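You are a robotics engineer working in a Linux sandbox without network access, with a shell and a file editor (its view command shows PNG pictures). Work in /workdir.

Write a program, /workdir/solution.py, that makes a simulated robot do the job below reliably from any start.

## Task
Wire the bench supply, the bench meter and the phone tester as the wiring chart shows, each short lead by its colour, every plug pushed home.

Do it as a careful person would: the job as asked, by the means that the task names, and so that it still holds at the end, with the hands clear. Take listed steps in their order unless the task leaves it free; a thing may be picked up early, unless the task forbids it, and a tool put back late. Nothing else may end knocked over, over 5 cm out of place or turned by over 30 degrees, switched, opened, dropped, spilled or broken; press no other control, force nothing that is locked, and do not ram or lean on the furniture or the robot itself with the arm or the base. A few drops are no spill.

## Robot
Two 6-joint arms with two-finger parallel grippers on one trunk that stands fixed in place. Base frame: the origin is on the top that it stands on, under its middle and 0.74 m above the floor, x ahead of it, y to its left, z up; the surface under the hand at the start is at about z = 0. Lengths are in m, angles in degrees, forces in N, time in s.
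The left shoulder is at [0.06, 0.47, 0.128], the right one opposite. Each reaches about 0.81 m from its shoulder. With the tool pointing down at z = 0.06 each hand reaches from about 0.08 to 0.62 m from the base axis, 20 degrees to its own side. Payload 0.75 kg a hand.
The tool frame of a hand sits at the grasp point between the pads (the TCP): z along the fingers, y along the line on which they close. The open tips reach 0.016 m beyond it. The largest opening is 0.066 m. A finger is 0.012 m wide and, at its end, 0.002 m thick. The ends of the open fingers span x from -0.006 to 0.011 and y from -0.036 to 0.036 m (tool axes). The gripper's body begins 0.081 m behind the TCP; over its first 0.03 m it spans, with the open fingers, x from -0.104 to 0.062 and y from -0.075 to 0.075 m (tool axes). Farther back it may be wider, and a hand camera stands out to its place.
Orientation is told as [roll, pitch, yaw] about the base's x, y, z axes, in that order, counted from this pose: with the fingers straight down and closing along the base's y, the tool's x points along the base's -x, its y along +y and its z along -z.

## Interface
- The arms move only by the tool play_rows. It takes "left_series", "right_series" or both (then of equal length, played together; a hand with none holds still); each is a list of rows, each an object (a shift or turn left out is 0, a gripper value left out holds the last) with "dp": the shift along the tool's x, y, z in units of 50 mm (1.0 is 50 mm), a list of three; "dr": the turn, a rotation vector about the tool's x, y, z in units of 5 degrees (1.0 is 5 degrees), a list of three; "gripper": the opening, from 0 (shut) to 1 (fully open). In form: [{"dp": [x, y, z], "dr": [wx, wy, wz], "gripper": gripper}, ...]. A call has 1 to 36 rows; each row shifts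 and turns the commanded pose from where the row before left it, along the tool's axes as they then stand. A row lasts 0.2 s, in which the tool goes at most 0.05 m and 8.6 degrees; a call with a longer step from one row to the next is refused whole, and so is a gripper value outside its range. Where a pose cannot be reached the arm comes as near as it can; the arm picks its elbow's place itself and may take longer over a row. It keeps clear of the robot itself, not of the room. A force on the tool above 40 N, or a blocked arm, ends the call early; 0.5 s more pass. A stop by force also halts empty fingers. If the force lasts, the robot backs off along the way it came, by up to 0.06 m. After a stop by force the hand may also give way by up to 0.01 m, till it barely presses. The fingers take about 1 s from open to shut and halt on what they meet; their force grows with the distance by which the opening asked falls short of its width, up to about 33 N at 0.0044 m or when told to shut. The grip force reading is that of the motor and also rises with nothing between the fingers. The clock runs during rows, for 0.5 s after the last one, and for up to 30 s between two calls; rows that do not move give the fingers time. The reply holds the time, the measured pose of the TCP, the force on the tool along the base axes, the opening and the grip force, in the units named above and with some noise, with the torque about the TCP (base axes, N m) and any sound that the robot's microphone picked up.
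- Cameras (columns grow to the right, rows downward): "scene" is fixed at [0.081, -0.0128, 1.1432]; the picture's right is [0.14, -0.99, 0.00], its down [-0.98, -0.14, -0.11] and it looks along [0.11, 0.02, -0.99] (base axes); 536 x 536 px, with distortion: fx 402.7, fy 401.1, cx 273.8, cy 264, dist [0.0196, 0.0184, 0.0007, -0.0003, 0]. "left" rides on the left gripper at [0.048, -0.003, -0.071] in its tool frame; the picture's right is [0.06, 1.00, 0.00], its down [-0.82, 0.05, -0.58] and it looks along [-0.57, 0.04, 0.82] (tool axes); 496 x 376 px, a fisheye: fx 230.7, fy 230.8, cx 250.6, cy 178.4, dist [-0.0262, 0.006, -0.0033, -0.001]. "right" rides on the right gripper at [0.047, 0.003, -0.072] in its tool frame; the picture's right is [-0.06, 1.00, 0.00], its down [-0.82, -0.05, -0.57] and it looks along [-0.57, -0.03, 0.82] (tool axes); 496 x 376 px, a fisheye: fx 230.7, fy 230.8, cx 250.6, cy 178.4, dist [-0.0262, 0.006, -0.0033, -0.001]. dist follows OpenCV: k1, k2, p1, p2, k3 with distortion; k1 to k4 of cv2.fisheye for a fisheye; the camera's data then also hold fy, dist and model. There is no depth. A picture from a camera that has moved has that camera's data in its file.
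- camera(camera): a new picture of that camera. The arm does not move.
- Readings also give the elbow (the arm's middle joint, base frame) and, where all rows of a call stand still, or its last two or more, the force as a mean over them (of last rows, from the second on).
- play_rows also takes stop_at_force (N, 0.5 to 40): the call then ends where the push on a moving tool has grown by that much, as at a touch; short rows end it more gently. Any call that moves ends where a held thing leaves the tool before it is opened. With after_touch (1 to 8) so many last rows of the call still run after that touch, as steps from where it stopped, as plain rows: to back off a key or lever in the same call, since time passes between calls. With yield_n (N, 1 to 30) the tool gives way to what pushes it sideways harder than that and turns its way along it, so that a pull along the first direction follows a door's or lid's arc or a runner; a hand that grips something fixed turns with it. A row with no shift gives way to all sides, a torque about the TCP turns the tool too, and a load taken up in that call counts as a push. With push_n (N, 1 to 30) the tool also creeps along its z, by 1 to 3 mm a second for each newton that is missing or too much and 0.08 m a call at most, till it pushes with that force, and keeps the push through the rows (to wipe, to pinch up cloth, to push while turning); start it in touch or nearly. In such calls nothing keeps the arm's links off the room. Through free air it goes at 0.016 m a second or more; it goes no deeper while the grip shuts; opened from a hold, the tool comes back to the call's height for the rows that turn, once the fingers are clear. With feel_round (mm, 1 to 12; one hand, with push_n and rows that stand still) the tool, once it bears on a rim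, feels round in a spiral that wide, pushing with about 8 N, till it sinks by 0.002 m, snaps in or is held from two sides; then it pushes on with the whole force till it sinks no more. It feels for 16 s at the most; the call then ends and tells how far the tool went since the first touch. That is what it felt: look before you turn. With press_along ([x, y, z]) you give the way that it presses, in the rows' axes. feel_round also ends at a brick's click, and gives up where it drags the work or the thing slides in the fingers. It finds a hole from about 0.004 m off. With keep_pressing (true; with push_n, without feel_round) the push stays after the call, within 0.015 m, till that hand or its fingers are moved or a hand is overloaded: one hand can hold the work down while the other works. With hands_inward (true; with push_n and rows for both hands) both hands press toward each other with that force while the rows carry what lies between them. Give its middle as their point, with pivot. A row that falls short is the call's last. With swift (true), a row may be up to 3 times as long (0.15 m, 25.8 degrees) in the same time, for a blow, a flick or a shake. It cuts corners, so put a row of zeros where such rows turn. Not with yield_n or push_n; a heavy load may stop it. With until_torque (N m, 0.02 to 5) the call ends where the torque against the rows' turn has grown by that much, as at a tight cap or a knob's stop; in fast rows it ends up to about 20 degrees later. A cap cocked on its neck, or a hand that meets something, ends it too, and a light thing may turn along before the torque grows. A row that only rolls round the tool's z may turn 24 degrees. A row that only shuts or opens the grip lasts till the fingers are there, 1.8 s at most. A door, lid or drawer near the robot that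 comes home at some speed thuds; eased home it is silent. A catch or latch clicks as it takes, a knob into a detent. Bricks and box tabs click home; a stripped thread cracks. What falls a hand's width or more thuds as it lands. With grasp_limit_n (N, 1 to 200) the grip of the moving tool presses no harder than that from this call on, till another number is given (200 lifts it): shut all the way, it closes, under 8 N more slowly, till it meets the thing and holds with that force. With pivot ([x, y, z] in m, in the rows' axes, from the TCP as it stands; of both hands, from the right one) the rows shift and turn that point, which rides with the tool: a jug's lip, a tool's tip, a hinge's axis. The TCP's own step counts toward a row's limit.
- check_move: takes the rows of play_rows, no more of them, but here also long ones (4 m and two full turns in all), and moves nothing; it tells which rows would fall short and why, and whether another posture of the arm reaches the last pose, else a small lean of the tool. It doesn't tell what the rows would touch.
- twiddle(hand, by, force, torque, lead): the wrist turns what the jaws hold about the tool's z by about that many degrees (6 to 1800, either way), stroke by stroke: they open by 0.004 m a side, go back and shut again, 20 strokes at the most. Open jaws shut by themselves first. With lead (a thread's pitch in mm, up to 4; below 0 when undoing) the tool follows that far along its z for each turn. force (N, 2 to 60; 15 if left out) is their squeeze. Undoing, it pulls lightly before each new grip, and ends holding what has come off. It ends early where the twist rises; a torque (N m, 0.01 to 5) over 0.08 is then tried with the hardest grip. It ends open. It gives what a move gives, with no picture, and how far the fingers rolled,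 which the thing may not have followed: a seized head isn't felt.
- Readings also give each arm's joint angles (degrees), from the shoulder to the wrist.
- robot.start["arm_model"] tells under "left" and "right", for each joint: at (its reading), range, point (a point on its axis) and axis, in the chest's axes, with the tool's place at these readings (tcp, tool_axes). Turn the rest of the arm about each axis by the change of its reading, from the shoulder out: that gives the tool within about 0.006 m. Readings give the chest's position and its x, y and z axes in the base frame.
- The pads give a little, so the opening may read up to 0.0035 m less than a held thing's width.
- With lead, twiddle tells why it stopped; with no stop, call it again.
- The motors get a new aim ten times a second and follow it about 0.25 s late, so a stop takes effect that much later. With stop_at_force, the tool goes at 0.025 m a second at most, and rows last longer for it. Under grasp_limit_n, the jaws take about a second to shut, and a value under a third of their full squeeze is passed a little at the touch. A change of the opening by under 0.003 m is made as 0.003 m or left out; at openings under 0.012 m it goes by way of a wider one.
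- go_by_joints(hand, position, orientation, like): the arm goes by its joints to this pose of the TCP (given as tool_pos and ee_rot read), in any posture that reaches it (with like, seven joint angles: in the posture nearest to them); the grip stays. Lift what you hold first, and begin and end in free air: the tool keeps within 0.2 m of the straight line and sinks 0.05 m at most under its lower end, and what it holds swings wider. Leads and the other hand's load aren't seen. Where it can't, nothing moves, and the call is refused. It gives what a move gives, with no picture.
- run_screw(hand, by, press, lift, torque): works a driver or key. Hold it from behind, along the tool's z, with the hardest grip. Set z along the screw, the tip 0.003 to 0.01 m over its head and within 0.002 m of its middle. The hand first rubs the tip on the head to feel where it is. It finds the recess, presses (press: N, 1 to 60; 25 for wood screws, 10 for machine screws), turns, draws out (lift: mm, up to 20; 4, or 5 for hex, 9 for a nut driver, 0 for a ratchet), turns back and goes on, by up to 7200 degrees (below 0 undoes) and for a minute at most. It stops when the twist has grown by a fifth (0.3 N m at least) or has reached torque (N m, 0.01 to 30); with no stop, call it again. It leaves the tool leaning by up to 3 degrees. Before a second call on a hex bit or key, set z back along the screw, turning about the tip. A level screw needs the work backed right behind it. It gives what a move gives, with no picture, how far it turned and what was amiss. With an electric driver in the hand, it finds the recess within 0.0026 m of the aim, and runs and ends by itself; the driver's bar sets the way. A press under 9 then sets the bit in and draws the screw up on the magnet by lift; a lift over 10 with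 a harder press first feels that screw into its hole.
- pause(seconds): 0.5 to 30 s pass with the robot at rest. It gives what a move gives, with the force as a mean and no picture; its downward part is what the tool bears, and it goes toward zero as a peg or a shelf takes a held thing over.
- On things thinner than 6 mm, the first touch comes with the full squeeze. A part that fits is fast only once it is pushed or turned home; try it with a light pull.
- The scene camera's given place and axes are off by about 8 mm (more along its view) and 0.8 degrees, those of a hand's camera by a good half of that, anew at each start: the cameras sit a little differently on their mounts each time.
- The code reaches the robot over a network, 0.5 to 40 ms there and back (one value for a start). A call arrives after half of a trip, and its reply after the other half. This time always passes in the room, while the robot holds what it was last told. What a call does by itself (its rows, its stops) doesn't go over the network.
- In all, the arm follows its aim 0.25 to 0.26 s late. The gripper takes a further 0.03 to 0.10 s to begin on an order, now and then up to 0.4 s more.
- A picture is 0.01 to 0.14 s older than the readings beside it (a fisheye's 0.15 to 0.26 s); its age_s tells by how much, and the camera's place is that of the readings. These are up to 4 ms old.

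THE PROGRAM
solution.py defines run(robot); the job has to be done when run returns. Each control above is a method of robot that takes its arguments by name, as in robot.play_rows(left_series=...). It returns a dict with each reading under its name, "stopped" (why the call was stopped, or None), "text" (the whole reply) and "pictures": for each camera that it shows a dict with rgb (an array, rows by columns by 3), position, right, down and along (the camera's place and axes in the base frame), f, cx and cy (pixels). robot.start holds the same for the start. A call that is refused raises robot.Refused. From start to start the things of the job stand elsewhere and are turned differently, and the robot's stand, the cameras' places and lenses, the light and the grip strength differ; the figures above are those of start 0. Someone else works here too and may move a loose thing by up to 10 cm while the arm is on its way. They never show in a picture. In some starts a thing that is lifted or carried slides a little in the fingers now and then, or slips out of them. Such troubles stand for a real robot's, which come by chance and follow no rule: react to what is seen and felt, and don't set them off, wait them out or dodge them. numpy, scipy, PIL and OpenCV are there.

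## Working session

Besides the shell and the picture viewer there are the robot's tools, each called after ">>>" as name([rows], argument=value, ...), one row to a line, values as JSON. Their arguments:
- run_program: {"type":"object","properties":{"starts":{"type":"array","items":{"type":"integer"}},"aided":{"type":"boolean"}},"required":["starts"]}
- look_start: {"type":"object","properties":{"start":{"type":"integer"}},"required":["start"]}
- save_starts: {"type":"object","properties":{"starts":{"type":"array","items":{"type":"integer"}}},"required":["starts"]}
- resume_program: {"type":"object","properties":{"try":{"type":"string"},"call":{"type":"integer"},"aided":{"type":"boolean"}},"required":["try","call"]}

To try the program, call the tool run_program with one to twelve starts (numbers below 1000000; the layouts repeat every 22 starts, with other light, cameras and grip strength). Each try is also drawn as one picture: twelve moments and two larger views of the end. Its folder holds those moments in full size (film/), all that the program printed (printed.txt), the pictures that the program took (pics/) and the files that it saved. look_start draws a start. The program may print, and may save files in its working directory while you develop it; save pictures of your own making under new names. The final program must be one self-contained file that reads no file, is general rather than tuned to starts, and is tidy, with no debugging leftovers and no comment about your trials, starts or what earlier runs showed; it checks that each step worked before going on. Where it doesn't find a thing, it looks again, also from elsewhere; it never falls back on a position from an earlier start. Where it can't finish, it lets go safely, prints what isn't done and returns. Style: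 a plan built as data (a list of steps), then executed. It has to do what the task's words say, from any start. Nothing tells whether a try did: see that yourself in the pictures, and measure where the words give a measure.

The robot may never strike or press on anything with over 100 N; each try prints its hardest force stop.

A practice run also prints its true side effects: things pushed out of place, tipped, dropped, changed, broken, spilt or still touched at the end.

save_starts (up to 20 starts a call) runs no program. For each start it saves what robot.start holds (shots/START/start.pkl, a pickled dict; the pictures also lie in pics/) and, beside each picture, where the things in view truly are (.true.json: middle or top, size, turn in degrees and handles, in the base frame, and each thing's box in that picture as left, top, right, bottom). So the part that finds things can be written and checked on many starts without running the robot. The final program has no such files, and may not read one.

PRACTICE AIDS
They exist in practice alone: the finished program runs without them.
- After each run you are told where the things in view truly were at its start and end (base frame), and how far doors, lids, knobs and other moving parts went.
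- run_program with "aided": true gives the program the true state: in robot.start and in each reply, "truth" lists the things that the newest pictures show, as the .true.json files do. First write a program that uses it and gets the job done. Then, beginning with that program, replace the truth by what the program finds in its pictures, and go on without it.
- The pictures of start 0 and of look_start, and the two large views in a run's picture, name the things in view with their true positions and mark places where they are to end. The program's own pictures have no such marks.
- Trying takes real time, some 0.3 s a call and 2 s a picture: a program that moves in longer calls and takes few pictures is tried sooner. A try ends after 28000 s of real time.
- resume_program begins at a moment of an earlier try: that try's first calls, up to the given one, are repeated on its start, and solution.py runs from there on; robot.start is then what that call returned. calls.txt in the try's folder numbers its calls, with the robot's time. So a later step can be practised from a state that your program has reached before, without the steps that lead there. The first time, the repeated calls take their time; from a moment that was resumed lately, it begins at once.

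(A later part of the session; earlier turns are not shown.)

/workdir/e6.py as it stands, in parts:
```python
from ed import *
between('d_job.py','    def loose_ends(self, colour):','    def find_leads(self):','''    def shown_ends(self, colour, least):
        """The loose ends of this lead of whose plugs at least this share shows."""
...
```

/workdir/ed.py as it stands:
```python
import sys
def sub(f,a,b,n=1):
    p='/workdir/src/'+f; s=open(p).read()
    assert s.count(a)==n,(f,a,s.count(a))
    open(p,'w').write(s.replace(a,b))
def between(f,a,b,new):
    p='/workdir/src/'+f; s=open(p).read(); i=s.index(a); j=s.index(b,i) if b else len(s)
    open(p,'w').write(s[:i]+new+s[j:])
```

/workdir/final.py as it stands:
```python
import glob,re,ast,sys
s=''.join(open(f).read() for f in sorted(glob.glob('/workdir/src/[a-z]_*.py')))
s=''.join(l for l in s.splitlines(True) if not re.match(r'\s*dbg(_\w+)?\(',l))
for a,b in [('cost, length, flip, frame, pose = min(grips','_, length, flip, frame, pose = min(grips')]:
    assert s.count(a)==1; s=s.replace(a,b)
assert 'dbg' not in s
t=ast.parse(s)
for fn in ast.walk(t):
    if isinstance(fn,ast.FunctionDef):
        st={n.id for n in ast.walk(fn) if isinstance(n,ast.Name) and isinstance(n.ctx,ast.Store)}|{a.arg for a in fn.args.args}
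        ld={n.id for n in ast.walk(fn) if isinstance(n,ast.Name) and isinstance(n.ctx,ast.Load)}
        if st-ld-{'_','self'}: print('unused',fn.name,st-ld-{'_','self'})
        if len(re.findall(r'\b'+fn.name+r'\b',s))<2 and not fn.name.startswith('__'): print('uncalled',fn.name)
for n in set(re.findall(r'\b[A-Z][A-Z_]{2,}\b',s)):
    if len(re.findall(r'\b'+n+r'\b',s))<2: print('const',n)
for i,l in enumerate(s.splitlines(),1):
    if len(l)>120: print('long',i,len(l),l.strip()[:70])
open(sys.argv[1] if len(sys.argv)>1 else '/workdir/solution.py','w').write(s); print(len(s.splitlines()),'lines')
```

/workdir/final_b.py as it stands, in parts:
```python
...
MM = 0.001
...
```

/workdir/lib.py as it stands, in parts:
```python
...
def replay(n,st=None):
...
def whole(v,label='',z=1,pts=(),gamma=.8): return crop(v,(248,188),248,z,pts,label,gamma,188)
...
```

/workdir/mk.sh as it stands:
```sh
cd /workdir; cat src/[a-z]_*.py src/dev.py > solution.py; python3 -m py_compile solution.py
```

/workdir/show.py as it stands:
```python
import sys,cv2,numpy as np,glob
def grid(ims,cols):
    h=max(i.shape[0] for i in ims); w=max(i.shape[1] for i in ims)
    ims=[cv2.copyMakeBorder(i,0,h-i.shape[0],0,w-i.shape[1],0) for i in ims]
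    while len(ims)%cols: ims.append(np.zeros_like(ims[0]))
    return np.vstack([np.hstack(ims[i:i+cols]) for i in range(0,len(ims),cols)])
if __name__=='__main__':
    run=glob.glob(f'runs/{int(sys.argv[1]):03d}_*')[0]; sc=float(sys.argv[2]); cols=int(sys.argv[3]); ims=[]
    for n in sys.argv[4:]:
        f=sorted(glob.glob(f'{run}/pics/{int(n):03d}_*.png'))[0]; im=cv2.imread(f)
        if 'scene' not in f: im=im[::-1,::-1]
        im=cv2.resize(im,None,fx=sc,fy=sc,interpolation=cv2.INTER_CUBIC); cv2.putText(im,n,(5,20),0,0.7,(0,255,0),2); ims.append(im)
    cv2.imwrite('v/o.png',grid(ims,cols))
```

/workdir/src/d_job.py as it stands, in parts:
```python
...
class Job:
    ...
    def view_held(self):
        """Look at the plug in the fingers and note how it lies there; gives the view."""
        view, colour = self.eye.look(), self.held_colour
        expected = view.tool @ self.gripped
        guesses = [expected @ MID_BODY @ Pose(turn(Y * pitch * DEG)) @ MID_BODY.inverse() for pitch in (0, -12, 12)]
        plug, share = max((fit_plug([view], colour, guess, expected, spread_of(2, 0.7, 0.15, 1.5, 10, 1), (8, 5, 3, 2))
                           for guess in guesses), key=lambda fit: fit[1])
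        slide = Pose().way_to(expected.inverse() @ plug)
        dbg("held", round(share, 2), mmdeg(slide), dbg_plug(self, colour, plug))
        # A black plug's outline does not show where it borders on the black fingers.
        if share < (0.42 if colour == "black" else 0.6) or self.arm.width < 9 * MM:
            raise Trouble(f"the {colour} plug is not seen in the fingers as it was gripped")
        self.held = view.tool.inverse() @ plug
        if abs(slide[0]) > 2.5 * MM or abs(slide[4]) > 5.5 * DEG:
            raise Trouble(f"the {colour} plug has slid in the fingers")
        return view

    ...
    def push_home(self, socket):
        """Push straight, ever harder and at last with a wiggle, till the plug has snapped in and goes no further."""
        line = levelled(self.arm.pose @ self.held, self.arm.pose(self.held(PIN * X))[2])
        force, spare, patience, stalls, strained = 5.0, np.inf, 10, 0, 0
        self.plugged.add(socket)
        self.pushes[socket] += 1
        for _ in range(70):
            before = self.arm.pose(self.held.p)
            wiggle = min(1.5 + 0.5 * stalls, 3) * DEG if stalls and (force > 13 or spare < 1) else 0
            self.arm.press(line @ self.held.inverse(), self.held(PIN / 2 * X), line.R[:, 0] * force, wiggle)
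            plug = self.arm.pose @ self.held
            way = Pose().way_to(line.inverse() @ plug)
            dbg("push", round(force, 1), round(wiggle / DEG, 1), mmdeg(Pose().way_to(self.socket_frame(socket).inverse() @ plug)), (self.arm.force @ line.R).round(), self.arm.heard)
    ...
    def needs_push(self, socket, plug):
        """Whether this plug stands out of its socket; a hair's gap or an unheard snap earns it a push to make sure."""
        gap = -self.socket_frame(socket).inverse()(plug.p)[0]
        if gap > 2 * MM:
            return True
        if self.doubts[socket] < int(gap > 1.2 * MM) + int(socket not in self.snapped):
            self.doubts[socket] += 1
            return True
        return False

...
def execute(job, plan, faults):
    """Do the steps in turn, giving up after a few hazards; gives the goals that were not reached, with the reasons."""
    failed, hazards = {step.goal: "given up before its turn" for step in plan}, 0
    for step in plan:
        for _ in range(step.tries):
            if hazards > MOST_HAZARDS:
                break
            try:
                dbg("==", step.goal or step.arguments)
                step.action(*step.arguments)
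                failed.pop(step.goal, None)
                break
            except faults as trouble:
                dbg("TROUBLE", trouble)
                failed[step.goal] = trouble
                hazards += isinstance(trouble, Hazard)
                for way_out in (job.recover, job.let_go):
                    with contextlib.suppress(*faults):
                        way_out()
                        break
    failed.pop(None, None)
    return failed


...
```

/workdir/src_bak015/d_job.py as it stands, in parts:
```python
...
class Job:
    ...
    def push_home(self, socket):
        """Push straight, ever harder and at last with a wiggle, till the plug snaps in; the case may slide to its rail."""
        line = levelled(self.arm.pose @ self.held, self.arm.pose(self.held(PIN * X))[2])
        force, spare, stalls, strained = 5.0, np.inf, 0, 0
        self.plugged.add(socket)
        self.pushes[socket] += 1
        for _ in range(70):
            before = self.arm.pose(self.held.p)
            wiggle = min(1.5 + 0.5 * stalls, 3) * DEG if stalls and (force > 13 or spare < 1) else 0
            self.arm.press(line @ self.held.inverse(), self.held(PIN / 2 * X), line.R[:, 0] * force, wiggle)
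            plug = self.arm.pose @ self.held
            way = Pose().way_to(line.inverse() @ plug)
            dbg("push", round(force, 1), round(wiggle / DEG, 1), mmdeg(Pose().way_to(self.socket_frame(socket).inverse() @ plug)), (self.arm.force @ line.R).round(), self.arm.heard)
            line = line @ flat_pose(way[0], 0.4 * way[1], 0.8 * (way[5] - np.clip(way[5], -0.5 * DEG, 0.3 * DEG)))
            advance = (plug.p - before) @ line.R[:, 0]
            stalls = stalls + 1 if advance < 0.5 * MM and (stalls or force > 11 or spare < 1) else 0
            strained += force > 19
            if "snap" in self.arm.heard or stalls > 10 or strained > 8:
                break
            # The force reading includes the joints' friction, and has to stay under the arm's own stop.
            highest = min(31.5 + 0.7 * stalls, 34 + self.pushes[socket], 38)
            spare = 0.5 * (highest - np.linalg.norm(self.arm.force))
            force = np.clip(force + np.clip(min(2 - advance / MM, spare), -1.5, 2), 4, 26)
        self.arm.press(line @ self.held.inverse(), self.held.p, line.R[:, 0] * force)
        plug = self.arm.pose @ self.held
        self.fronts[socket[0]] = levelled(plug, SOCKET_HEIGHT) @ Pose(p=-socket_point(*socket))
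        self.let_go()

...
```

View /workdir/v/o.png

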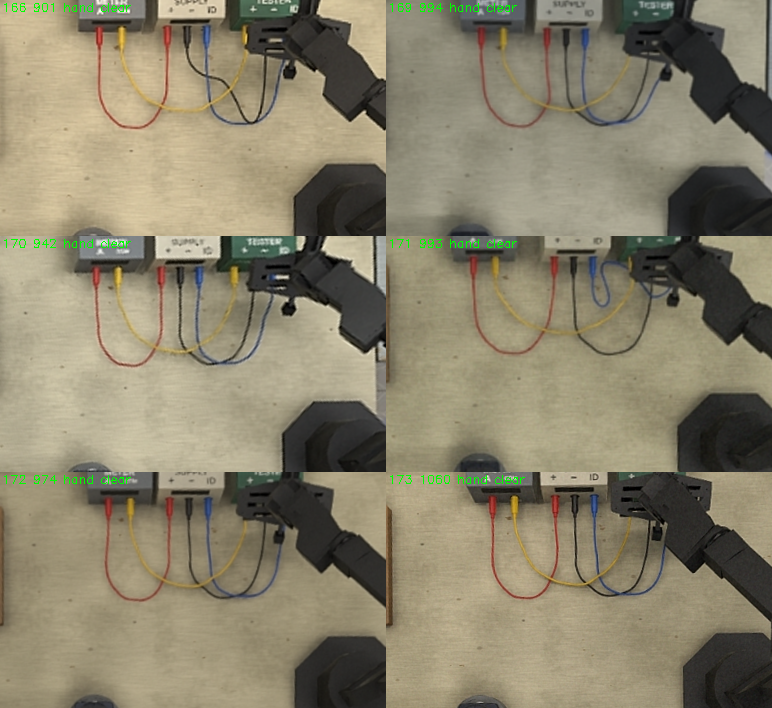

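```bash
cd /workdir; sed -n '246,266p;340,363p' runs/029_start173/out.txt | cut -c1-330; grep -n "snap" runs/029_start173/out.txt | cut -c1-120; tail -42 runs/029_start173/out.txt | grep -v push | cut -c1-120
```

```text
689 push 11.8 0.0 [-8.6 -0.1 3.5 -0.1 0.2 0.3] [-20. -3. -0.]
690 push 13.2 0.0 [-8.2 -0.1 3.5 -0.1 0.2 0.1] [-21. -2. -1.]
691 push 14.8 2.0 [-4.2 -0.1 4.4 0.1 -0.2 0.3] [-13. -1. -4.] snap
692 push 13.3 0.0 [-4.1 -0.1 4.3 0. -0. 0.1] [-23. -4. -2.]
693 push 15.2 2.0 [-3.9 0.3 4.3 0.1 0.2 0.6] [-25. -2. 3.]
701 front tester [470. -295.7] 1.1
701 in socket ('tester', 'ID') 1.0 [-1.3 -0.9 0. -0.3 -0.1 -1.1]
709 grasp [-0.2 0.4 0.2 -0.1 -0.1 0.1] 4.2
711 push 5.0 0.0 [-1.2 0.3 -0.1 0. 0.2 -1.1] [-17. -4. 1.]
712 push 6.9 0.0 [-1.3 0.2 -0.1 0. 0.3 -1.2] [-17. -3. 0.]
713 push 8.9 0.0 [-1.2 0.2 -0.1 0. 0.4 -1.1] [-18. -3. -1.]
714 push 10.8 0.0 [-1.1 0.3 -0.1 -0. 0.4 -1.1] [-21. -3. -1.]
715 push 12.7 0.0 [-1.2 0.3 -0.2 -0.1 0.4 -1.2] [-22. -3. 1.]
716 push 14.7 2.0 [-1. 0.5 -0.2 -0.1 0.6 -1.2] [-23. -2. 1.]
717 push 16.6 2.5 [-0.9 0.4 -0.1 -0.2 0.5 -1.2] [-26. -0. 4.]
718 push 18.4 3.0 [-0.5 0.2 -0.3 -0.3 0.6 -1.] [-29. -3. -0.]
719 push 20.0 3.0 [-0. 0.1 -0.3 -0.2 0.6 -1.4] [-31. -3. 1.]
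720 push 21.6 3.0 [0.2 0.3 -0.2 -0.4 0.6 -1.] [-35. -4. 0.]
721 push 21.8 3.0 [0.6 0.3 -0.2 -0.3 0.7 -0.9] [-34. -3. 2.]
722 push 22.9 3.0 [1. 0.2 0.1 -0.2 0.6 -1.3] [-29. -0. 3.]
723 TROUBLE stopped in row 5 (right hand): the force on the tool passed its limit at 40 N (the readings are from after the stop); the commanded pose is now the measured one
901 push 12.5 0.0 [-8.2 -0.2 3.2 0. 0.3 0.4] [-21. -3. -1.]
902 push 14.1 2.0 [-5.9 -0.2 3.1 -0.1 -0. 0.5] [-16. -3. -3.]
903 push 13.9 0.0 [-3.9 -0.1 3.3 -0. -0. 0.6] [-17. -2. -3.] snap
904 push 13.9 0.0 [-3.8 0.1 3.4 0.1 0.1 0.4] [-25. -6. 2.]
905 push 15.8 2.0 [-3.6 0.3 3.3 -0. 0.3 0.4] [-28. -6. 2.]
913 front tester [469.8 -295.7] 0.9
913 in socket ('tester', '+') 1.0 [-1.3 0.4 0. -2.7 -0. 0.4]
918 grasp [-0.1 0. 0.2 -0.1 -0.1 -0.] 4.4
920 push 5.0 0.0 [-1.3 0.1 0. 0.1 0.1 0.] [-14. -5. 2.]
921 push 7.0 0.0 [-1.2 0.2 0.1 -0. 0.2 0.] [-18. -7. 1.]
922 push 8.9 0.0 [-1.3 0.1 0.1 -0.1 0.3 -0.] [-20. -6. -0.]
923 push 10.9 0.0 [-1.2 0.2 -0. -0.1 0.3 -0.1] [-19. -4. 3.]
924 push 12.8 0.0 [-1.2 0.3 0. 0. 0.5 -0.2] [-25. -7. 3.]
925 push 14.8 2.0 [-1. 0.3 0. -0.1 0.6 -0.1] [-30. -7. 4.]
926 push 16.0 2.5 [-0.8 0.2 0.1 -0.1 0.6 -0.2] [-26. -4. 4.]
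927 push 17.8 3.0 [-0.5 0.3 0.2 -0.2 0.5 -0.] [-30. -6. 2.]
928 push 19.5 3.0 [-0.3 0.1 0. -0.2 0.6 -0.2] [-27. -2. 6.]
929 push 21.2 3.0 [-0. 0.2 0.1 -0.3 0.6 -0.] [-35. -6. 4.]
930 push 21.1 3.0 [0.3 0.5 0.1 -0.3 0.6 -0.1] [-34. -7. 2.]
931 push 21.6 3.0 [0.7 0.6 0.3 -0.2 0.5 -0.1] [-34. -6. 2.]
932 push 22.2 3.0 [1.1 0.3 0.3 -0.2 0.6 -0.5] [-34. -6. 3.]
933 push 23.1 3.0 [1.5 0.4 0.4 -0.2 0.6 -0.4] [-36. -7. 3.]
934 push 22.5 3.0 [1.9 0.3 0.5 -0.3 0.6 -0.3] [-34. -5. 4.]
935 TROUBLE stopped in row 4 (right hand): the force on the tool passed its limit at 40 N (the readings are from after the stop); the commanded pose is now the measured one
79:338 push 13.9 2.0 [12.6 -6. 0.4 -0.4 -0. 0.7] [-17. -9. -1.] snap
123:441 push 14.4 2.0 [-1.3 0.6 1.2 0. -0.2 0.1] [-14. -1. -1.] snap
157:514 push 14.4 2.0 [-1. -0.3 0.9 0. -0.1 0.3] [-14. -2. -3.] snap
189:580 push 15.6 2.0 [-2.9 -0.5 2.9 0.1 -0.2 1.4] [-12. 1. -3.] snap
248:691 push 14.8 2.0 [-4.2 -0.1 4.4 0.1 -0.2 0.3] [-13. -1. -4.] snap
306:824 push 13.7 2.0 [-1.8 -0.9 1.5 0.1 -0.2 0.8] [-14. -3. -4.] snap
342:903 push 13.9 0.0 [-3.9 -0.1 3.3 -0. -0. 0.6] [-17. -2. -3.] snap
398:1009 push 14.7 2.0 [4.8 -4.5 0.7 -0.1 -0. 1.4] [-14. -3. -2.] snap
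1019 front meter [465. -33.1] 1.2
1019 in socket ('meter', 'COM') 1.0 [0.1 -0.1 0. 6.5 -0.2 -1.]
1020 == red plug home in meter A
1024 front meter [464.8 -33.4] 0.8
1024 in socket ('meter', 'A') 1.0 [-0.6 0.1 0. -4.2 -0.1 0.5]
1025 == yellow plug home in meter COM
1029 front meter [465.1 -33.4] 0.9
1029 in socket ('meter', 'COM') 1.0 [0.1 -0.1 0. 6.8 -0.1 -0.7]
1030 == red plug home in supply +
1034 front supply [467.5 -161.7] 1.2
1034 in socket ('supply', '+') 1.0 [-0.8 0.5 0. 3.8 -0. 0.6]
1035 == black plug home in supply -
1039 front supply [467.3 -161.8] 1.1
1039 in socket ('supply', '-') 1.0 [-0.7 0. 0. 0.3 -0. -0.2]
1040 == blue plug home in supply ID
1044 front supply [467.9 -161.7] 1.2
1044 in socket ('supply', 'ID') 1.0 [-1.2 -0.6 0. -1.8 -0. -1.]
1045 == yellow plug home in tester +
1049 front tester [470.2 -295.5] 1.1
1049 in socket ('tester', '+') 0.97 [-1. 0.6 -0. -3.7 0.2 -0.7]
1050 == black plug home in tester -
1054 front tester [469.9 -295.6] 1.0
1054 in socket ('tester', '-') 0.8 [-1.1 0. -0. -2.8 0.1 -0.1]
1055 == blue plug home in tester ID
1059 front tester [470. -295.4] 1.3
1059 in socket ('tester', 'ID') 1.0 [-1.3 -0.7 0. -2. -0.1 -1.1]
1060 == hand clear
1062 END real s 1536 cpu 70
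```

```bash
cd /workdir && for s in 164 172; do grep -B6 "TROUBLE" runs/029_start$s/out.txt | cut -c1-140; done; python3 - <<'EOF'
from lib import *
ims=[]
for st,k in [(164,602),(172,697),(173,763)]:
    L,V,T=replay(29,st); ks=[j for j in V if j<=k][-2:]
    ims+=[whole(V[j],f'{st} {j}',0.9) for j in ks]
cv2.imwrite('v/o.png',grid(ims[0::2]+ims[1::2],3))
EOF
```

```text
578 search blue [([0.253, -0.017], 89)]
582 wire blue 35 []
590 examine blue 2 0.81 [253.2 -16.5 6. -2.8 1.9 88.2]
590 grips 0 0.4
599 grasp [0.1 -0.5 0. -0.1 0.1 0.1] -0.2
602 held 0.51 [1.4 0.2 0.4 -0. -1.5 0.4]
602 TROUBLE the blue plug is not seen in the fingers as it was gripped
675 search blue [([0.269, -0.01], 89)]
679 wire blue 34 []
687 examine blue 2 0.95 [269.5 -9.4 4.8 10.9 14.6 87.3]
687 grips 0 0.4
694 grasp [0.4 -0.6 -0.2 -0.4 -0.6 0.] 1.6
697 held 0.55 [-0.7 0. -0.1 -0.1 0.4 -0.2]
697 TROUBLE the blue plug is not seen in the fingers as it was gripped
```

View /workdir/v/o.png

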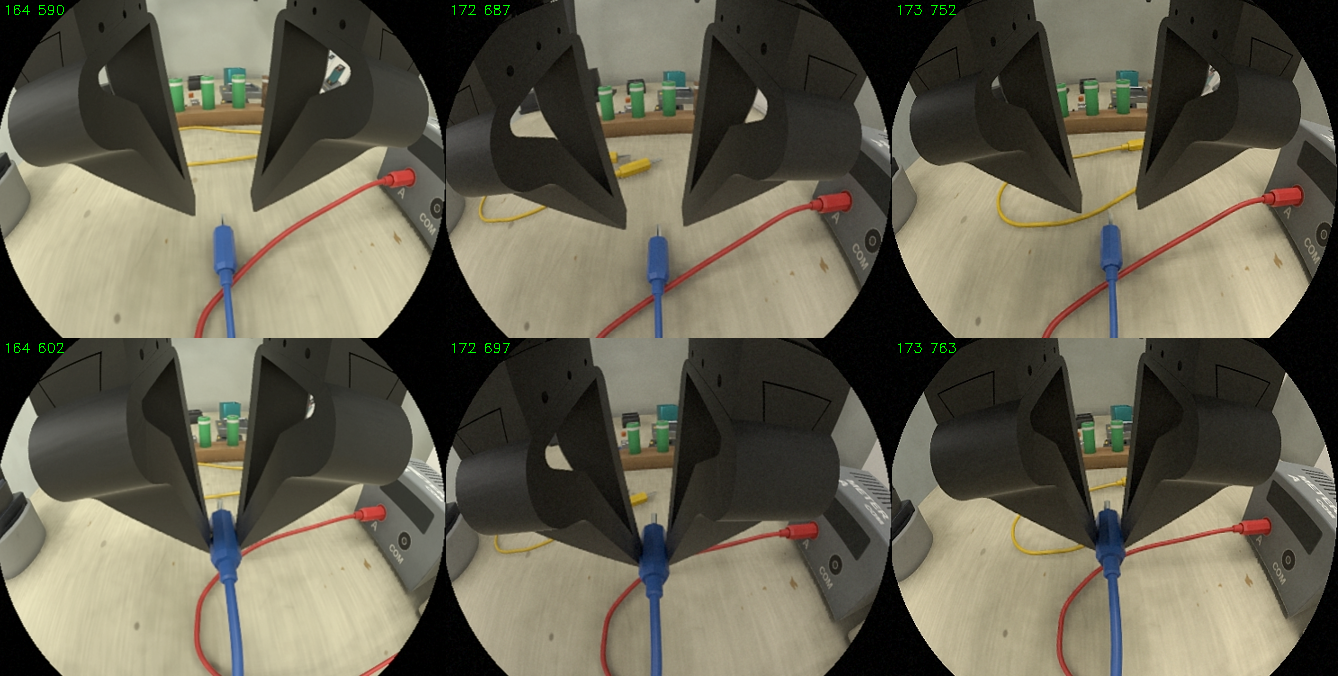

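```bash
cd /workdir && grep -h -B1 "blue plug is not seen" runs/0{18,19,20,21,22,23,24,29}_*/out.txt 2>/dev/null | grep held | cut -c1-100; cat > e7.py <<'EOF'
from ed import *
sub('d_job.py','''        # A black plug's outline does not show where it borders on the black fingers.
        if share < (0.42 if colour == "black" else 0.6) or self.arm.width < 9 * MM:''','''        # A dark plug's outline does not show where it borders on the black fingers.
        if share < (0.42 if colour in ("black", "blue") else 0.6) or self.arm.width < 9 * MM:''')
sub('d_job.py','''        force, spare, patience, stalls, strained = 5.0, np.inf, 10, 0, 0
''','''        force, spare, stalls, strained = 5.0, np.inf, 0, 0
        patience = 2 if socket in self.snapped else 10
''')
sub('d_job.py','''        if gap > 2 * MM:
            return True
''','''        if gap > 2 * MM:
            self.snapped.discard(socket)
            return True
''')
sub('d_job.py','''                failed.pop(step.goal, None)
                break
''','''                failed.pop(step.goal, None)
                hazards = 0
                break
''')
sub('d_job.py','"""Do the steps in turn, giving up after a few hazards; gives the goals that were not reached, with the reasons."""','"""Do the steps in turn, giving up where hazards pile up; gives the goals not reached, with the reasons."""')
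EOF
python3 e7.py && python3 final.py final_c.py && sh mk.sh
```

```text
602 held 0.51 [1.4 0.2 0.4 -0. -1.5 0.4]
697 held 0.55 [-0.7 0. -0.1 -0.1 0.4 -0.2]
763 held 0.57 [-0.1 -0.3 0.1 0. -0.1 -0.3]
const INTER_LINEAR
const MORPH_CLOSE
1510 lines
```

>>> run_program(starts=[155,156,157,158,159,160,161,162,163,174,176,181])

```text
start 155: the program ran to its end; ended at 1438 s after 992 calls; force stops 0; side effects: none; picture: runs/030_start155/film.png
truly, at the start (base frame, m): short yellow lead middle [0.171, 0.103, 0.003]; yellow test plug middle [0.291, 0.112, 0.006], turned -113.0 degrees; yellow test plug middle [0.247, 0.009, 0.006], turned -113.0 degrees; short blue lead middle [0.209, -0.039, 0.003]; blue test plug middle [0.333, -0.046, 0.006], turned -124.0 degrees; blue test plug middle [0.27, -0.139, 0.006], turned -124.0 degrees; short red lead middle [0.203, -0.214, 0.003]; red test plug middle [0.323, -0.199, 0.006], turned -110.0 degrees; red test plug middle [0.284, -0.304, 0.006], turned -110.0 degrees; short black lead middle [0.215, -0.297, 0.003]; black test plug middle [0.327, -0.254, 0.006], turned -97.0 degrees; black test plug middle [0.314, -0.365, 0.006], turned -97.0 degrees; teal sleeve middle [0.326, 0.485, 0.027], turned -78.0 degrees; power bank leaflet middle [0.575, 0.37, 0.133], turned -90.0 degrees; phone tester middle [0.461, -0.305, 0.047], turned -90.0 degrees; steel cradle middle [0.326, 0.37, 0.012], turned -90.0 degrees
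truly, at the end (base frame, m): short yellow lead middle [0.305, -0.156, 0.023]; yellow test plug middle [0.395, -0.27, 0.032], turned -90.0 degrees; yellow test plug middle [0.395, -0.063, 0.032], turned 25.0 degrees; short blue lead middle [0.291, -0.277, 0.015]; blue test plug middle [0.395, -0.205, 0.032], turned -90.0 degrees; blue test plug middle [0.395, -0.34, 0.032], turned -90.0 degrees; short red lead middle [0.291, -0.081, 0.016]; red test plug middle [0.395, -0.023, 0.032], turned -90.0 degrees; red test plug middle [0.395, -0.135, 0.032], turned -90.0 degrees; short black lead middle [0.292, -0.236, 0.015]; black test plug middle [0.395, -0.17, 0.032], turned -90.0 degrees; black test plug middle [0.395, -0.305, 0.032], turned -90.0 degrees; teal sleeve middle [0.326, 0.485, 0.027], turned -78.0 degrees; power bank leaflet middle [0.575, 0.37, 0.133], turned -90.0 degrees; phone tester middle [0.462, -0.305, 0.047], turned -90.0 degrees; steel cradle middle [0.326, 0.37, 0.012], turned -90.0 degrees
All four leads are wired as the chart shows, with every plug home.

start 156: the program ran to its end; ended at 1282 s after 925 calls; force stops 0; side effects: none; picture: runs/030_start156/film.png
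truly, at the start (base frame, m): short yellow lead middle [0.221, 0.036, 0.003]; yellow test plug middle [0.309, 0.117, 0.006], turned -75.0 degrees; yellow test plug middle [0.338, 0.009, 0.006], turned -75.0 degrees; short blue lead middle [0.214, -0.1, 0.003]; blue test plug middle [0.32, -0.042, 0.006], turned -89.0 degrees; blue test plug middle [0.322, -0.154, 0.006], turned -89.0 degrees; short red lead middle [0.196, -0.246, 0.003]; red test plug middle [0.307, -0.197, 0.006], turned -94.0 degrees; red test plug middle [0.299, -0.309, 0.006], turned -94.0 degrees; short black lead middle [0.226, -0.33, 0.003]; black test plug middle [0.334, -0.276, 0.006], turned -91.0 degrees; black test plug middle [0.332, -0.388, 0.006], turned -91.0 degrees; teal sleeve middle [0.326, 0.485, 0.027], turned -78.0 degrees; power bank leaflet middle [0.575, 0.37, 0.133], turned -90.0 degrees; steel cradle middle [0.326, 0.37, 0.012], turned -90.0 degrees; phone tester middle [0.44, -0.307, 0.047], turned -92.0 degrees
truly, at the end (base frame, m): short yellow lead middle [0.301, -0.167, 0.019]; yellow test plug middle [0.395, -0.059, 0.032], turned -90.0 degrees; yellow test plug middle [0.395, -0.275, 0.032], turned -90.0 degrees; short blue lead middle [0.292, -0.273, 0.015]; blue test plug middle [0.395, -0.205, 0.032], turned -91.0 degrees; blue test plug middle [0.395, -0.345, 0.032], turned -90.0 degrees; short red lead middle [0.291, -0.081, 0.016]; red test plug middle [0.395, -0.019, 0.032], turned -90.0 degrees; red test plug middle [0.395, -0.135, 0.032], turned -90.0 degrees; short black lead middle [0.292, -0.239, 0.015]; black test plug middle [0.395, -0.17, 0.032], turned -90.0 degrees; black test plug middle [0.395, -0.31, 0.032], turned -90.0 degrees;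 teal sleeve middle [0.326, 0.485, 0.027], turned -78.0 degrees; power bank leaflet middle [0.575, 0.37, 0.133], turned -90.0 degrees; steel cradle middle [0.326, 0.37, 0.012], turned -90.0 degrees; phone tester middle [0.462, -0.31, 0.047], turned -90.0 degrees
All four leads are wired as the chart shows, with every plug home.

start 157: the program ran to its end; ended at 1278 s after 911 calls; force stops 0; side effects: none; picture: runs/030_start157/film.png
truly, at the start (base frame, m): short yellow lead middle [0.135, -0.087, 0.003]; yellow test plug middle [0.242, -0.033, 0.006], turned -91.0 degrees; yellow test plug middle [0.242, -0.145, 0.006], turned -91.0 degrees; short blue lead middle [0.241, -0.165, 0.003]; blue test plug middle [0.344, -0.102, 0.006], turned -86.0 degrees; blue test plug middle [0.351, -0.214, 0.006], turned -86.0 degrees; short red lead middle [0.241, -0.313, 0.003]; red test plug middle [0.342, -0.247, 0.006], turned -85.0 degrees; red test plug middle [0.353, -0.358, 0.006], turned -85.0 degrees; short black lead middle [0.308, -0.551, 0.003]; black test plug middle [0.383, -0.457, 0.006], turned -66.0 degrees; black test plug middle [0.428, -0.559, 0.006], turned -66.0 degrees; teal sleeve middle [0.326, 0.435, 0.027], turned -78.0 degrees; phone tester middle [0.458, -0.36, 0.047], turned -87.0 degrees; power bank leaflet middle [0.575, 0.32, 0.133], turned -90.0 degrees; steel cradle middle [0.326, 0.32, 0.012], turned -90.0 degrees
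truly, at the end (base frame, m): short yellow lead middle [0.301, -0.214, 0.02]; yellow test plug middle [0.395, -0.105, 0.032], turned -90.0 degrees; yellow test plug middle [0.395, -0.324, 0.032], turned -90.0 degrees; short blue lead middle [0.292, -0.323, 0.015]; blue test plug middle [0.395, -0.255, 0.032], turned -90.0 degrees; blue test plug middle [0.395, -0.394, 0.032], turned -90.0 degrees; short red lead middle [0.291, -0.124, 0.015]; red test plug middle [0.395, -0.065, 0.032], turned -90.0 degrees; red test plug middle [0.395, -0.185, 0.032], turned -90.0 degrees; short black lead middle [0.292, -0.29, 0.015]; black test plug middle [0.395, -0.22, 0.032], turned -90.0 degrees; black test plug middle [0.395, -0.359, 0.032], turned -90.0 degrees; teal sleeve middle [0.326, 0.435, 0.027], turned -78.0 degrees; power bank leaflet middle [0.575, 0.32, 0.133], turned -90.0 degrees; phone tester middle [0.462, -0.359, 0.047], turned -90.0 degrees; steel cradle middle [0.326, 0.32, 0.012], turned -90.0 degrees
All four leads are wired as the chart shows, with every plug home.

start 158: the program ran to its end; ended at 1245 s after 895 calls; force stops 0; side effects: none; picture: runs/030_start158/film.png
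truly, at the start (base frame, m): short yellow lead middle [0.159, -0.006, 0.003]; yellow test plug middle [0.274, 0.029, 0.006], turned -101.0 degrees; yellow test plug middle [0.253, -0.081, 0.006], turned -101.0 degrees; short blue lead middle [0.182, -0.219, 0.003]; blue test plug middle [0.271, -0.148, 0.006], turned -77.0 degrees; blue test plug middle [0.303, -0.248, 0.006], turned -82.0 degrees; short red lead middle [0.198, -0.262, 0.003]; red test plug middle [0.295, -0.189, 0.006], turned -81.0 degrees; red test plug middle [0.311, -0.3, 0.006], turned -79.0 degrees; short black lead middle [0.246, -0.477, 0.003]; black test plug middle [0.34, -0.402, 0.006], turned -79.0 degrees; black test plug middle [0.362, -0.511, 0.006], turned -79.0 degrees; teal sleeve middle [0.326, 0.485, 0.027], turned -78.0 degrees; black cell shell middle [0.221, 0.48, 0.018], turned -82.0 degrees; steel cradle middle [0.326, 0.37, 0.012], turned -90.0 degrees; phone tester middle [0.461, -0.305, 0.047], turned -90.0 degrees
truly, at the end (base frame, m): short yellow lead middle [0.3, -0.164, 0.02]; yellow test plug middle [0.395, -0.057, 0.032], turned -91.0 degrees; yellow test plug middle [0.395, -0.27, 0.032], turned -90.0 degrees; short blue lead middle [0.291, -0.272, 0.016]; blue test plug middle [0.395, -0.205, 0.032], turned -90.0 degrees; blue test plug middle [0.395, -0.34, 0.032], turned -91.0 degrees; short red lead middle [0.291, -0.076, 0.016]; red test plug middle [0.395, -0.017, 0.032], turned -90.0 degrees; red test plug middle [0.395, -0.135, 0.032], turned -90.0 degrees; short black lead middle [0.291, -0.238, 0.015]; black test plug middle [0.395, -0.17, 0.032], turned -90.0 degrees; black test plug middle [0.395, -0.305, 0.032], turned -90.0 degrees;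 teal sleeve middle [0.326, 0.485, 0.027], turned -78.0 degrees; black cell shell middle [0.221, 0.48, 0.018], turned -82.0 degrees; steel cradle middle [0.326, 0.37, 0.012], turned -90.0 degrees; phone tester middle [0.462, -0.305, 0.047], turned -90.0 degrees
All four leads are wired as the chart shows, with every plug home.

start 159: the program ran to its end; ended at 1587 s after 1099 calls; force stops 0; side effects: none; picture: runs/030_start159/film.png
truly, at the start (base frame, m): short yellow lead middle [0.206, 0.006, 0.003]; yellow test plug middle [0.32, 0.046, 0.006], turned -98.0 degrees; yellow test plug middle [0.303, -0.065, 0.006], turned -98.0 degrees; short blue lead middle [0.237, -0.171, 0.003]; blue test plug middle [0.342, -0.112, 0.006], turned -88.0 degrees; blue test plug middle [0.346, -0.224, 0.006], turned -89.0 degrees; short red lead middle [0.225, -0.23, 0.003]; red test plug middle [0.338, -0.185, 0.006], turned -96.0 degrees; red test plug middle [0.325, -0.297, 0.006], turned -96.0 degrees; short black lead middle [0.11, -0.26, 0.003]; black test plug middle [0.23, -0.253, 0.006], turned -114.0 degrees; black test plug middle [0.184, -0.356, 0.006], turned -115.0 degrees; teal sleeve middle [0.326, 0.485, 0.027], turned -78.0 degrees; power bank leaflet middle [0.575, 0.37, 0.133], turned -90.0 degrees; steel cradle middle [0.326, 0.37, 0.012], turned -90.0 degrees; phone tester middle [0.461, -0.305, 0.047], turned -90.0 degrees
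truly, at the end (base frame, m): short yellow lead middle [0.3, -0.163, 0.019]; yellow test plug middle [0.395, -0.055, 0.032], turned -90.0 degrees; yellow test plug middle [0.395, -0.27, 0.032], turned -90.0 degrees; short blue lead middle [0.292, -0.278, 0.017]; blue test plug middle [0.395, -0.205, 0.032], turned -90.0 degrees; blue test plug middle [0.395, -0.34, 0.032], turned -90.0 degrees; short red lead middle [0.291, -0.076, 0.015]; red test plug middle [0.395, -0.015, 0.032], turned -90.0 degrees; red test plug middle [0.395, -0.135, 0.032], turned -90.0 degrees; short black lead middle [0.292, -0.237, 0.015]; black test plug middle [0.395, -0.17, 0.032], turned -90.0 degrees; black test plug middle [0.395, -0.305, 0.032], turned -90.0 degrees; teal sleeve middle [0.326, 0.485, 0.027], turned -78.0 degrees; power bank leaflet middle [0.575, 0.37, 0.133], turned -90.0 degrees; steel cradle middle [0.326, 0.37, 0.012], turned -90.0 degrees; phone tester middle [0.462, -0.305, 0.047], turned -90.0 degrees
All four leads are wired as the chart shows, with every plug home.

start 160: the program ran to its end; ended at 1426 s after 982 calls; force stops 0; side effects: none; picture: runs/030_start160/film.png
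truly, at the start (base frame, m): short yellow lead middle [0.128, -0.011, 0.003]; yellow test plug middle [0.229, 0.054, 0.006], turned -85.0 degrees; yellow test plug middle [0.239, -0.058, 0.006], turned -85.0 degrees; short blue lead middle [0.185, -0.133, 0.003]; blue test plug middle [0.304, -0.123, 0.006], turned -113.0 degrees; blue test plug middle [0.26, -0.232, 0.006], turned -113.0 degrees; short red lead middle [0.174, -0.252, 0.003]; red test plug middle [0.25, -0.16, 0.006], turned -69.0 degrees; red test plug middle [0.299, -0.276, 0.006], turned -77.0 degrees; short black lead middle [0.241, -0.455, 0.003]; black test plug middle [0.318, -0.363, 0.006], turned -67.0 degrees; black test plug middle [0.361, -0.466, 0.006], turned -67.0 degrees; teal sleeve middle [0.326, 0.485, 0.027], turned -78.0 degrees; power bank leaflet middle [0.575, 0.37, 0.133], turned -90.0 degrees; phone tester middle [0.448, -0.317, 0.047], turned -99.0 degrees; steel cradle middle [0.326, 0.37, 0.012], turned -90.0 degrees
truly, at the end (base frame, m): short yellow lead middle [0.306, -0.168, 0.02]; yellow test plug middle [0.395, -0.048, 0.032], turned -90.0 degrees; yellow test plug middle [0.395, -0.289, 0.032], turned -90.0 degrees; short blue lead middle [0.294, -0.281, 0.015]; blue test plug middle [0.396, -0.201, 0.032], turned -90.0 degrees; blue test plug middle [0.395, -0.359, 0.032], turned -90.0 degrees; short red lead middle [0.291, -0.071, 0.015]; red test plug middle [0.395, -0.008, 0.032], turned -90.0 degrees; red test plug middle [0.395, -0.131, 0.032], turned -90.0 degrees; short black lead middle [0.293, -0.245, 0.015]; black test plug middle [0.395, -0.166, 0.032], turned -90.0 degrees; black test plug middle [0.395, -0.324, 0.032], turned -90.0 degrees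; teal sleeve middle [0.326, 0.485, 0.027], turned -78.0 degrees; power bank leaflet middle [0.575, 0.37, 0.133], turned -90.0 degrees; phone tester middle [0.462, -0.324, 0.047], turned -90.0 degrees; steel cradle middle [0.326, 0.37, 0.012], turned -90.0 degrees
All four leads are wired as the chart shows, with every plug home.

start 161: the program ran to its end; ended at 1374 s after 955 calls; force stops 0; side effects: none; picture: runs/030_start161/film.png
truly, at the start (base frame, m): short yellow lead middle [0.194, 0.017, 0.003]; yellow test plug middle [0.314, 0.028, 0.006], turned -113.0 degrees; yellow test plug middle [0.271, -0.076, 0.006], turned -113.0 degrees; short blue lead middle [0.183, -0.197, 0.003]; blue test plug middle [0.281, -0.127, 0.006], turned -82.0 degrees; blue test plug middle [0.296, -0.238, 0.006], turned -83.0 degrees; short red lead middle [0.201, -0.26, 0.003]; red test plug middle [0.29, -0.177, 0.006], turned -72.0 degrees; red test plug middle [0.318, -0.286, 0.006], turned -76.0 degrees; short black lead middle [0.312, -0.464, 0.003]; black test plug middle [0.416, -0.402, 0.006], turned -87.0 degrees; black test plug middle [0.422, -0.514, 0.006], turned -87.0 degrees; teal sleeve middle [0.326, 0.485, 0.027], turned -78.0 degrees; power bank leaflet middle [0.575, 0.37, 0.133], turned -90.0 degrees; steel cradle middle [0.326, 0.37, 0.012], turned -90.0 degrees; phone tester middle [0.46, -0.309, 0.047], turned -88.0 degrees
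truly, at the end (base frame, m): short yellow lead middle [0.299, -0.168, 0.02]; yellow test plug middle [0.395, -0.064, 0.032], turned -90.0 degrees; yellow test plug middle [0.395, -0.273, 0.032], turned -90.0 degrees; short blue lead middle [0.292, -0.269, 0.015]; blue test plug middle [0.395, -0.206, 0.032], turned -90.0 degrees; blue test plug middle [0.395, -0.343, 0.032], turned -90.0 degrees; short red lead middle [0.29, -0.082, 0.015]; red test plug middle [0.395, -0.024, 0.032], turned -90.0 degrees; red test plug middle [0.395, -0.136, 0.032], turned -90.0 degrees; short black lead middle [0.292, -0.238, 0.015]; black test plug middle [0.395, -0.171, 0.032], turned -90.0 degrees; black test plug middle [0.395, -0.308, 0.032], turned -90.0 degrees; teal sleeve middle [0.326, 0.485, 0.027], turned -78.0 degrees; power bank leaflet middle [0.575, 0.37, 0.133], turned -90.0 degrees; steel cradle middle [0.326, 0.37, 0.012], turned -90.0 degrees; phone tester middle [0.462, -0.308, 0.047], turned -90.0 degrees
All four leads are wired as the chart shows, with every plug home.

start 162: the program ran to its end; ended at 1309 s after 937 calls; force stops 0; side effects: none; picture: runs/030_start162/film.png
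truly, at the start (base frame, m): short yellow lead middle [0.16, -0.071, 0.003]; yellow test plug middle [0.23, 0.024, 0.006], turned -67.0 degrees; yellow test plug middle [0.283, -0.075, 0.006], turned -67.0 degrees; short blue lead middle [0.176, -0.06, 0.004]; blue test plug middle [0.305, -0.008, 0.006], turned -89.0 degrees; blue test plug middle [0.255, -0.145, 0.006], turned -102.0 degrees; short red lead middle [0.202, -0.204, 0.003]; red test plug middle [0.317, -0.17, 0.006], turned -101.0 degrees; red test plug middle [0.295, -0.28, 0.006], turned -101.0 degrees; short black lead middle [0.245, -0.461, 0.003]; black test plug middle [0.342, -0.39, 0.006], turned -81.0 degrees; black test plug middle [0.359, -0.5, 0.006], turned -81.0 degrees; teal sleeve middle [0.326, 0.485, 0.027], turned -78.0 degrees; black cell shell middle [0.221, 0.48, 0.018], turned -82.0 degrees; steel cradle middle [0.326, 0.37, 0.012], turned -90.0 degrees; orange button middle [0.211, 0.37, 0.006], turned -90.0 degrees
truly, at the end (base frame, m): short yellow lead middle [0.301, -0.163, 0.02]; yellow test plug middle [0.395, -0.054, 0.032], turned -90.0 degrees; yellow test plug middle [0.395, -0.27, 0.032], turned -90.0 degrees; short blue lead middle [0.292, -0.266, 0.016]; blue test plug middle [0.395, -0.203, 0.032], turned -90.0 degrees; blue test plug middle [0.395, -0.34, 0.032], turned -90.0 degrees; short red lead middle [0.291, -0.077, 0.015]; red test plug middle [0.395, -0.014, 0.032], turned -90.0 degrees; red test plug middle [0.395, -0.133, 0.032], turned -90.0 degrees; short black lead middle [0.292, -0.236, 0.015]; black test plug middle [0.395, -0.168, 0.032], turned -90.0 degrees; black test plug middle [0.395, -0.305, 0.032], turned -90.0 degrees; teal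 sleeve middle [0.326, 0.485, 0.027], turned -78.0 degrees; black cell shell middle [0.221, 0.48, 0.018], turned -82.0 degrees; steel cradle middle [0.326, 0.37, 0.012], turned -90.0 degrees; orange button middle [0.211, 0.37, 0.006], turned -90.0 degrees
All four leads are wired as the chart shows, with every plug home.

start 163: the program ran to its end; ended at 1293 s after 928 calls; force stops 0; side effects: none; picture: runs/030_start163/film.png
truly, at the start (base frame, m): short yellow lead middle [0.175, 0.086, 0.003]; yellow test plug middle [0.281, 0.143, 0.006], turned -89.0 degrees; yellow test plug middle [0.283, 0.031, 0.006], turned -89.0 degrees; short blue lead middle [0.202, -0.105, 0.003]; blue test plug middle [0.282, -0.012, 0.006], turned -68.0 degrees; blue test plug middle [0.319, -0.116, 0.006], turned -68.0 degrees; short red lead middle [0.187, -0.219, 0.004]; red test plug middle [0.299, -0.186, 0.006], turned -101.0 degrees; red test plug middle [0.285, -0.29, 0.006], turned -99.0 degrees; short black lead middle [0.248, -0.438, 0.003]; black test plug middle [0.314, -0.338, 0.006], turned -61.0 degrees; black test plug middle [0.369, -0.436, 0.006], turned -61.0 degrees; teal sleeve middle [0.326, 0.485, 0.027], turned -78.0 degrees; black cell shell middle [0.221, 0.48, 0.018], turned -82.0 degrees; steel cradle middle [0.326, 0.37, 0.012], turned -90.0 degrees; orange button middle [0.211, 0.37, 0.006], turned -90.0 degrees
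truly, at the end (base frame, m): short yellow lead middle [0.302, -0.158, 0.021]; yellow test plug middle [0.395, -0.044, 0.032], turned -90.0 degrees; yellow test plug middle [0.395, -0.27, 0.032], turned -90.0 degrees; short blue lead middle [0.292, -0.275, 0.015]; blue test plug middle [0.395, -0.205, 0.032], turned -90.0 degrees; blue test plug middle [0.395, -0.34, 0.032], turned -90.0 degrees; short red lead middle [0.291, -0.07, 0.015]; red test plug middle [0.395, -0.004, 0.032], turned -90.0 degrees; red test plug middle [0.395, -0.135, 0.032], turned -90.0 degrees; short black lead middle [0.292, -0.236, 0.015]; black test plug middle [0.395, -0.17, 0.032], turned -90.0 degrees; black test plug middle [0.395, -0.305, 0.032], turned -90.0 degrees; teal sleeve middle [0.326, 0.485, 0.027], turned -78.0 degrees; black cell shell middle [0.221, 0.48, 0.018], turned -82.0 degrees; steel cradle middle [0.326, 0.37, 0.012], turned -90.0 degrees; orange button middle [0.211, 0.37, 0.006], turned -90.0 degrees
All four leads are wired as the chart shows, with every plug home.

start 174: the program ran to its end; ended at 1352 s after 948 calls; force stops 0; side effects: none; picture: runs/030_start174/film.png
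truly, at the start (base frame, m): short yellow lead middle [0.189, -0.096, 0.003]; yellow test plug middle [0.278, -0.015, 0.006], turned -76.0 degrees; yellow test plug middle [0.306, -0.124, 0.006], turned -76.0 degrees; short blue lead middle [0.188, -0.148, 0.003]; blue test plug middle [0.3, -0.09, 0.006], turned -86.0 degrees; blue test plug middle [0.29, -0.201, 0.006], turned -88.0 degrees; short red lead middle [0.246, -0.28, 0.003]; red test plug middle [0.358, -0.236, 0.006], turned -96.0 degrees; red test plug middle [0.346, -0.347, 0.006], turned -96.0 degrees; short black lead middle [0.3, -0.468, 0.003]; black test plug middle [0.42, -0.457, 0.006], turned -112.0 degrees; black test plug middle [0.378, -0.561, 0.006], turned -112.0 degrees; teal sleeve middle [0.326, 0.435, 0.027], turned -78.0 degrees; phone tester middle [0.449, -0.353, 0.047], turned -90.0 degrees; black cell shell middle [0.221, 0.43, 0.018], turned -82.0 degrees; bench supply middle [0.461, -0.22, 0.04], turned -90.0 degrees
truly, at the end (base frame, m): short yellow lead middle [0.3, -0.212, 0.019]; yellow test plug middle [0.395, -0.105, 0.032], turned -90.0 degrees; yellow test plug middle [0.395, -0.318, 0.032], turned -90.0 degrees; short blue lead middle [0.292, -0.317, 0.015]; blue test plug middle [0.395, -0.255, 0.032], turned -90.0 degrees; blue test plug middle [0.395, -0.388, 0.032], turned -90.0 degrees; short red lead middle [0.291, -0.128, 0.015]; red test plug middle [0.395, -0.065, 0.032], turned -90.0 degrees; red test plug middle [0.395, -0.185, 0.032], turned -90.0 degrees; short black lead middle [0.31, -0.287, 0.018]; black test plug middle [0.395, -0.22, 0.032], turned 90.0 degrees; black test plug middle [0.395, -0.353, 0.032], turned 90.0 degrees; teal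 sleeve middle [0.326, 0.435, 0.027], turned -78.0 degrees; phone tester middle [0.462, -0.353, 0.047], turned -90.0 degrees; black cell shell middle [0.221, 0.43, 0.018], turned -82.0 degrees; bench supply middle [0.462, -0.22, 0.04], turned -90.0 degrees
All four leads are wired as the chart shows, with every plug home.

start 176: the program ran to its end; ended at 1361 s after 963 calls; force stops 0; side effects: none; picture: runs/030_start176/film.png
truly, at the start (base frame, m): short yellow lead middle [0.249, -0.005, 0.003]; yellow test plug middle [0.36, 0.031, 0.006], turned -99.0 degrees; yellow test plug middle [0.348, -0.08, 0.006], turned -101.0 degrees; short blue lead middle [0.225, -0.106, 0.003]; blue test plug middle [0.322, -0.034, 0.006], turned -80.0 degrees; blue test plug middle [0.339, -0.145, 0.006], turned -81.0 degrees; short red lead middle [0.189, -0.166, 0.004]; red test plug middle [0.297, -0.112, 0.006], turned -91.0 degrees; red test plug middle [0.295, -0.224, 0.006], turned -91.0 degrees; short black lead middle [0.229, -0.289, 0.003]; black test plug middle [0.349, -0.289, 0.006], turned -118.0 degrees; black test plug middle [0.297, -0.389, 0.006], turned -118.0 degrees; teal sleeve middle [0.326, 0.485, 0.027], turned -78.0 degrees; power bank leaflet middle [0.575, 0.37, 0.133], turned -90.0 degrees; steel cradle middle [0.326, 0.37, 0.012], turned -90.0 degrees; phone tester middle [0.455, -0.312, 0.047], turned -89.0 degrees
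truly, at the end (base frame, m): short yellow lead middle [0.302, -0.166, 0.018]; yellow test plug middle [0.395, -0.055, 0.032], turned -90.0 degrees; yellow test plug middle [0.395, -0.275, 0.032], turned -90.0 degrees; short blue lead middle [0.292, -0.272, 0.015]; blue test plug middle [0.395, -0.205, 0.032], turned -90.0 degrees; blue test plug middle [0.395, -0.345, 0.032], turned -90.0 degrees; short red lead middle [0.291, -0.077, 0.015]; red test plug middle [0.395, -0.015, 0.032], turned -90.0 degrees; red test plug middle [0.395, -0.135, 0.032], turned -90.0 degrees; short black lead middle [0.292, -0.24, 0.015]; black test plug middle [0.395, -0.17, 0.032], turned -90.0 degrees; black test plug middle [0.395, -0.31, 0.032], turned -90.0 degrees; teal sleeve middle [0.326, 0.485, 0.027], turned -78.0 degrees; power bank leaflet middle [0.575, 0.37, 0.133], turned -90.0 degrees; steel cradle middle [0.326, 0.37, 0.012], turned -90.0 degrees; phone tester middle [0.462, -0.31, 0.047], turned -90.0 degrees
All four leads are wired as the chart shows, with every plug home.

start 181: the program ran to its end; ended at 1615 s after 1136 calls; force stops 0; side effects: none; picture: runs/030_start181/film.png
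truly, at the start (base frame, m): short yellow lead middle [0.206, 0.006, 0.003]; yellow test plug middle [0.32, 0.046, 0.006], turned -98.0 degrees; yellow test plug middle [0.303, -0.065, 0.006], turned -98.0 degrees; short blue lead middle [0.237, -0.171, 0.003]; blue test plug middle [0.342, -0.112, 0.006], turned -88.0 degrees; blue test plug middle [0.346, -0.224, 0.006], turned -89.0 degrees; short red lead middle [0.225, -0.23, 0.003]; red test plug middle [0.338, -0.185, 0.006], turned -96.0 degrees; red test plug middle [0.325, -0.297, 0.006], turned -96.0 degrees; short black lead middle [0.11, -0.26, 0.003]; black test plug middle [0.23, -0.253, 0.006], turned -114.0 degrees; black test plug middle [0.184, -0.356, 0.006], turned -115.0 degrees; teal sleeve middle [0.326, 0.485, 0.027], turned -78.0 degrees; black cell shell middle [0.221, 0.48, 0.018], turned -82.0 degrees; steel cradle middle [0.326, 0.37, 0.012], turned -90.0 degrees; orange button middle [0.211, 0.37, 0.006], turned -90.0 degrees
truly, at the end (base frame, m): short yellow lead middle [0.299, -0.166, 0.019]; yellow test plug middle [0.394, -0.058, 0.032], turned -88.0 degrees; yellow test plug middle [0.395, -0.27, 0.032], turned -90.0 degrees; short blue lead middle [0.292, -0.278, 0.015]; blue test plug middle [0.395, -0.205, 0.032], turned -90.0 degrees; blue test plug middle [0.395, -0.34, 0.032], turned -90.0 degrees; short red lead middle [0.291, -0.086, 0.014]; red test plug middle [0.393, -0.018, 0.032], turned -88.0 degrees; red test plug middle [0.395, -0.135, 0.032], turned -90.0 degrees; short black lead middle [0.292, -0.236, 0.015]; black test plug middle [0.395, -0.17, 0.032], turned -90.0 degrees; black test plug middle [0.395, -0.305, 0.032], turned -90.0 degrees; teal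 sleeve middle [0.326, 0.485, 0.027], turned -78.0 degrees; black cell shell middle [0.221, 0.48, 0.018], turned -82.0 degrees; steel cradle middle [0.326, 0.37, 0.012], turned -90.0 degrees; orange button middle [0.211, 0.37, 0.006], turned -90.0 degrees
All four leads are wired as the chart shows, with every plug home.
```

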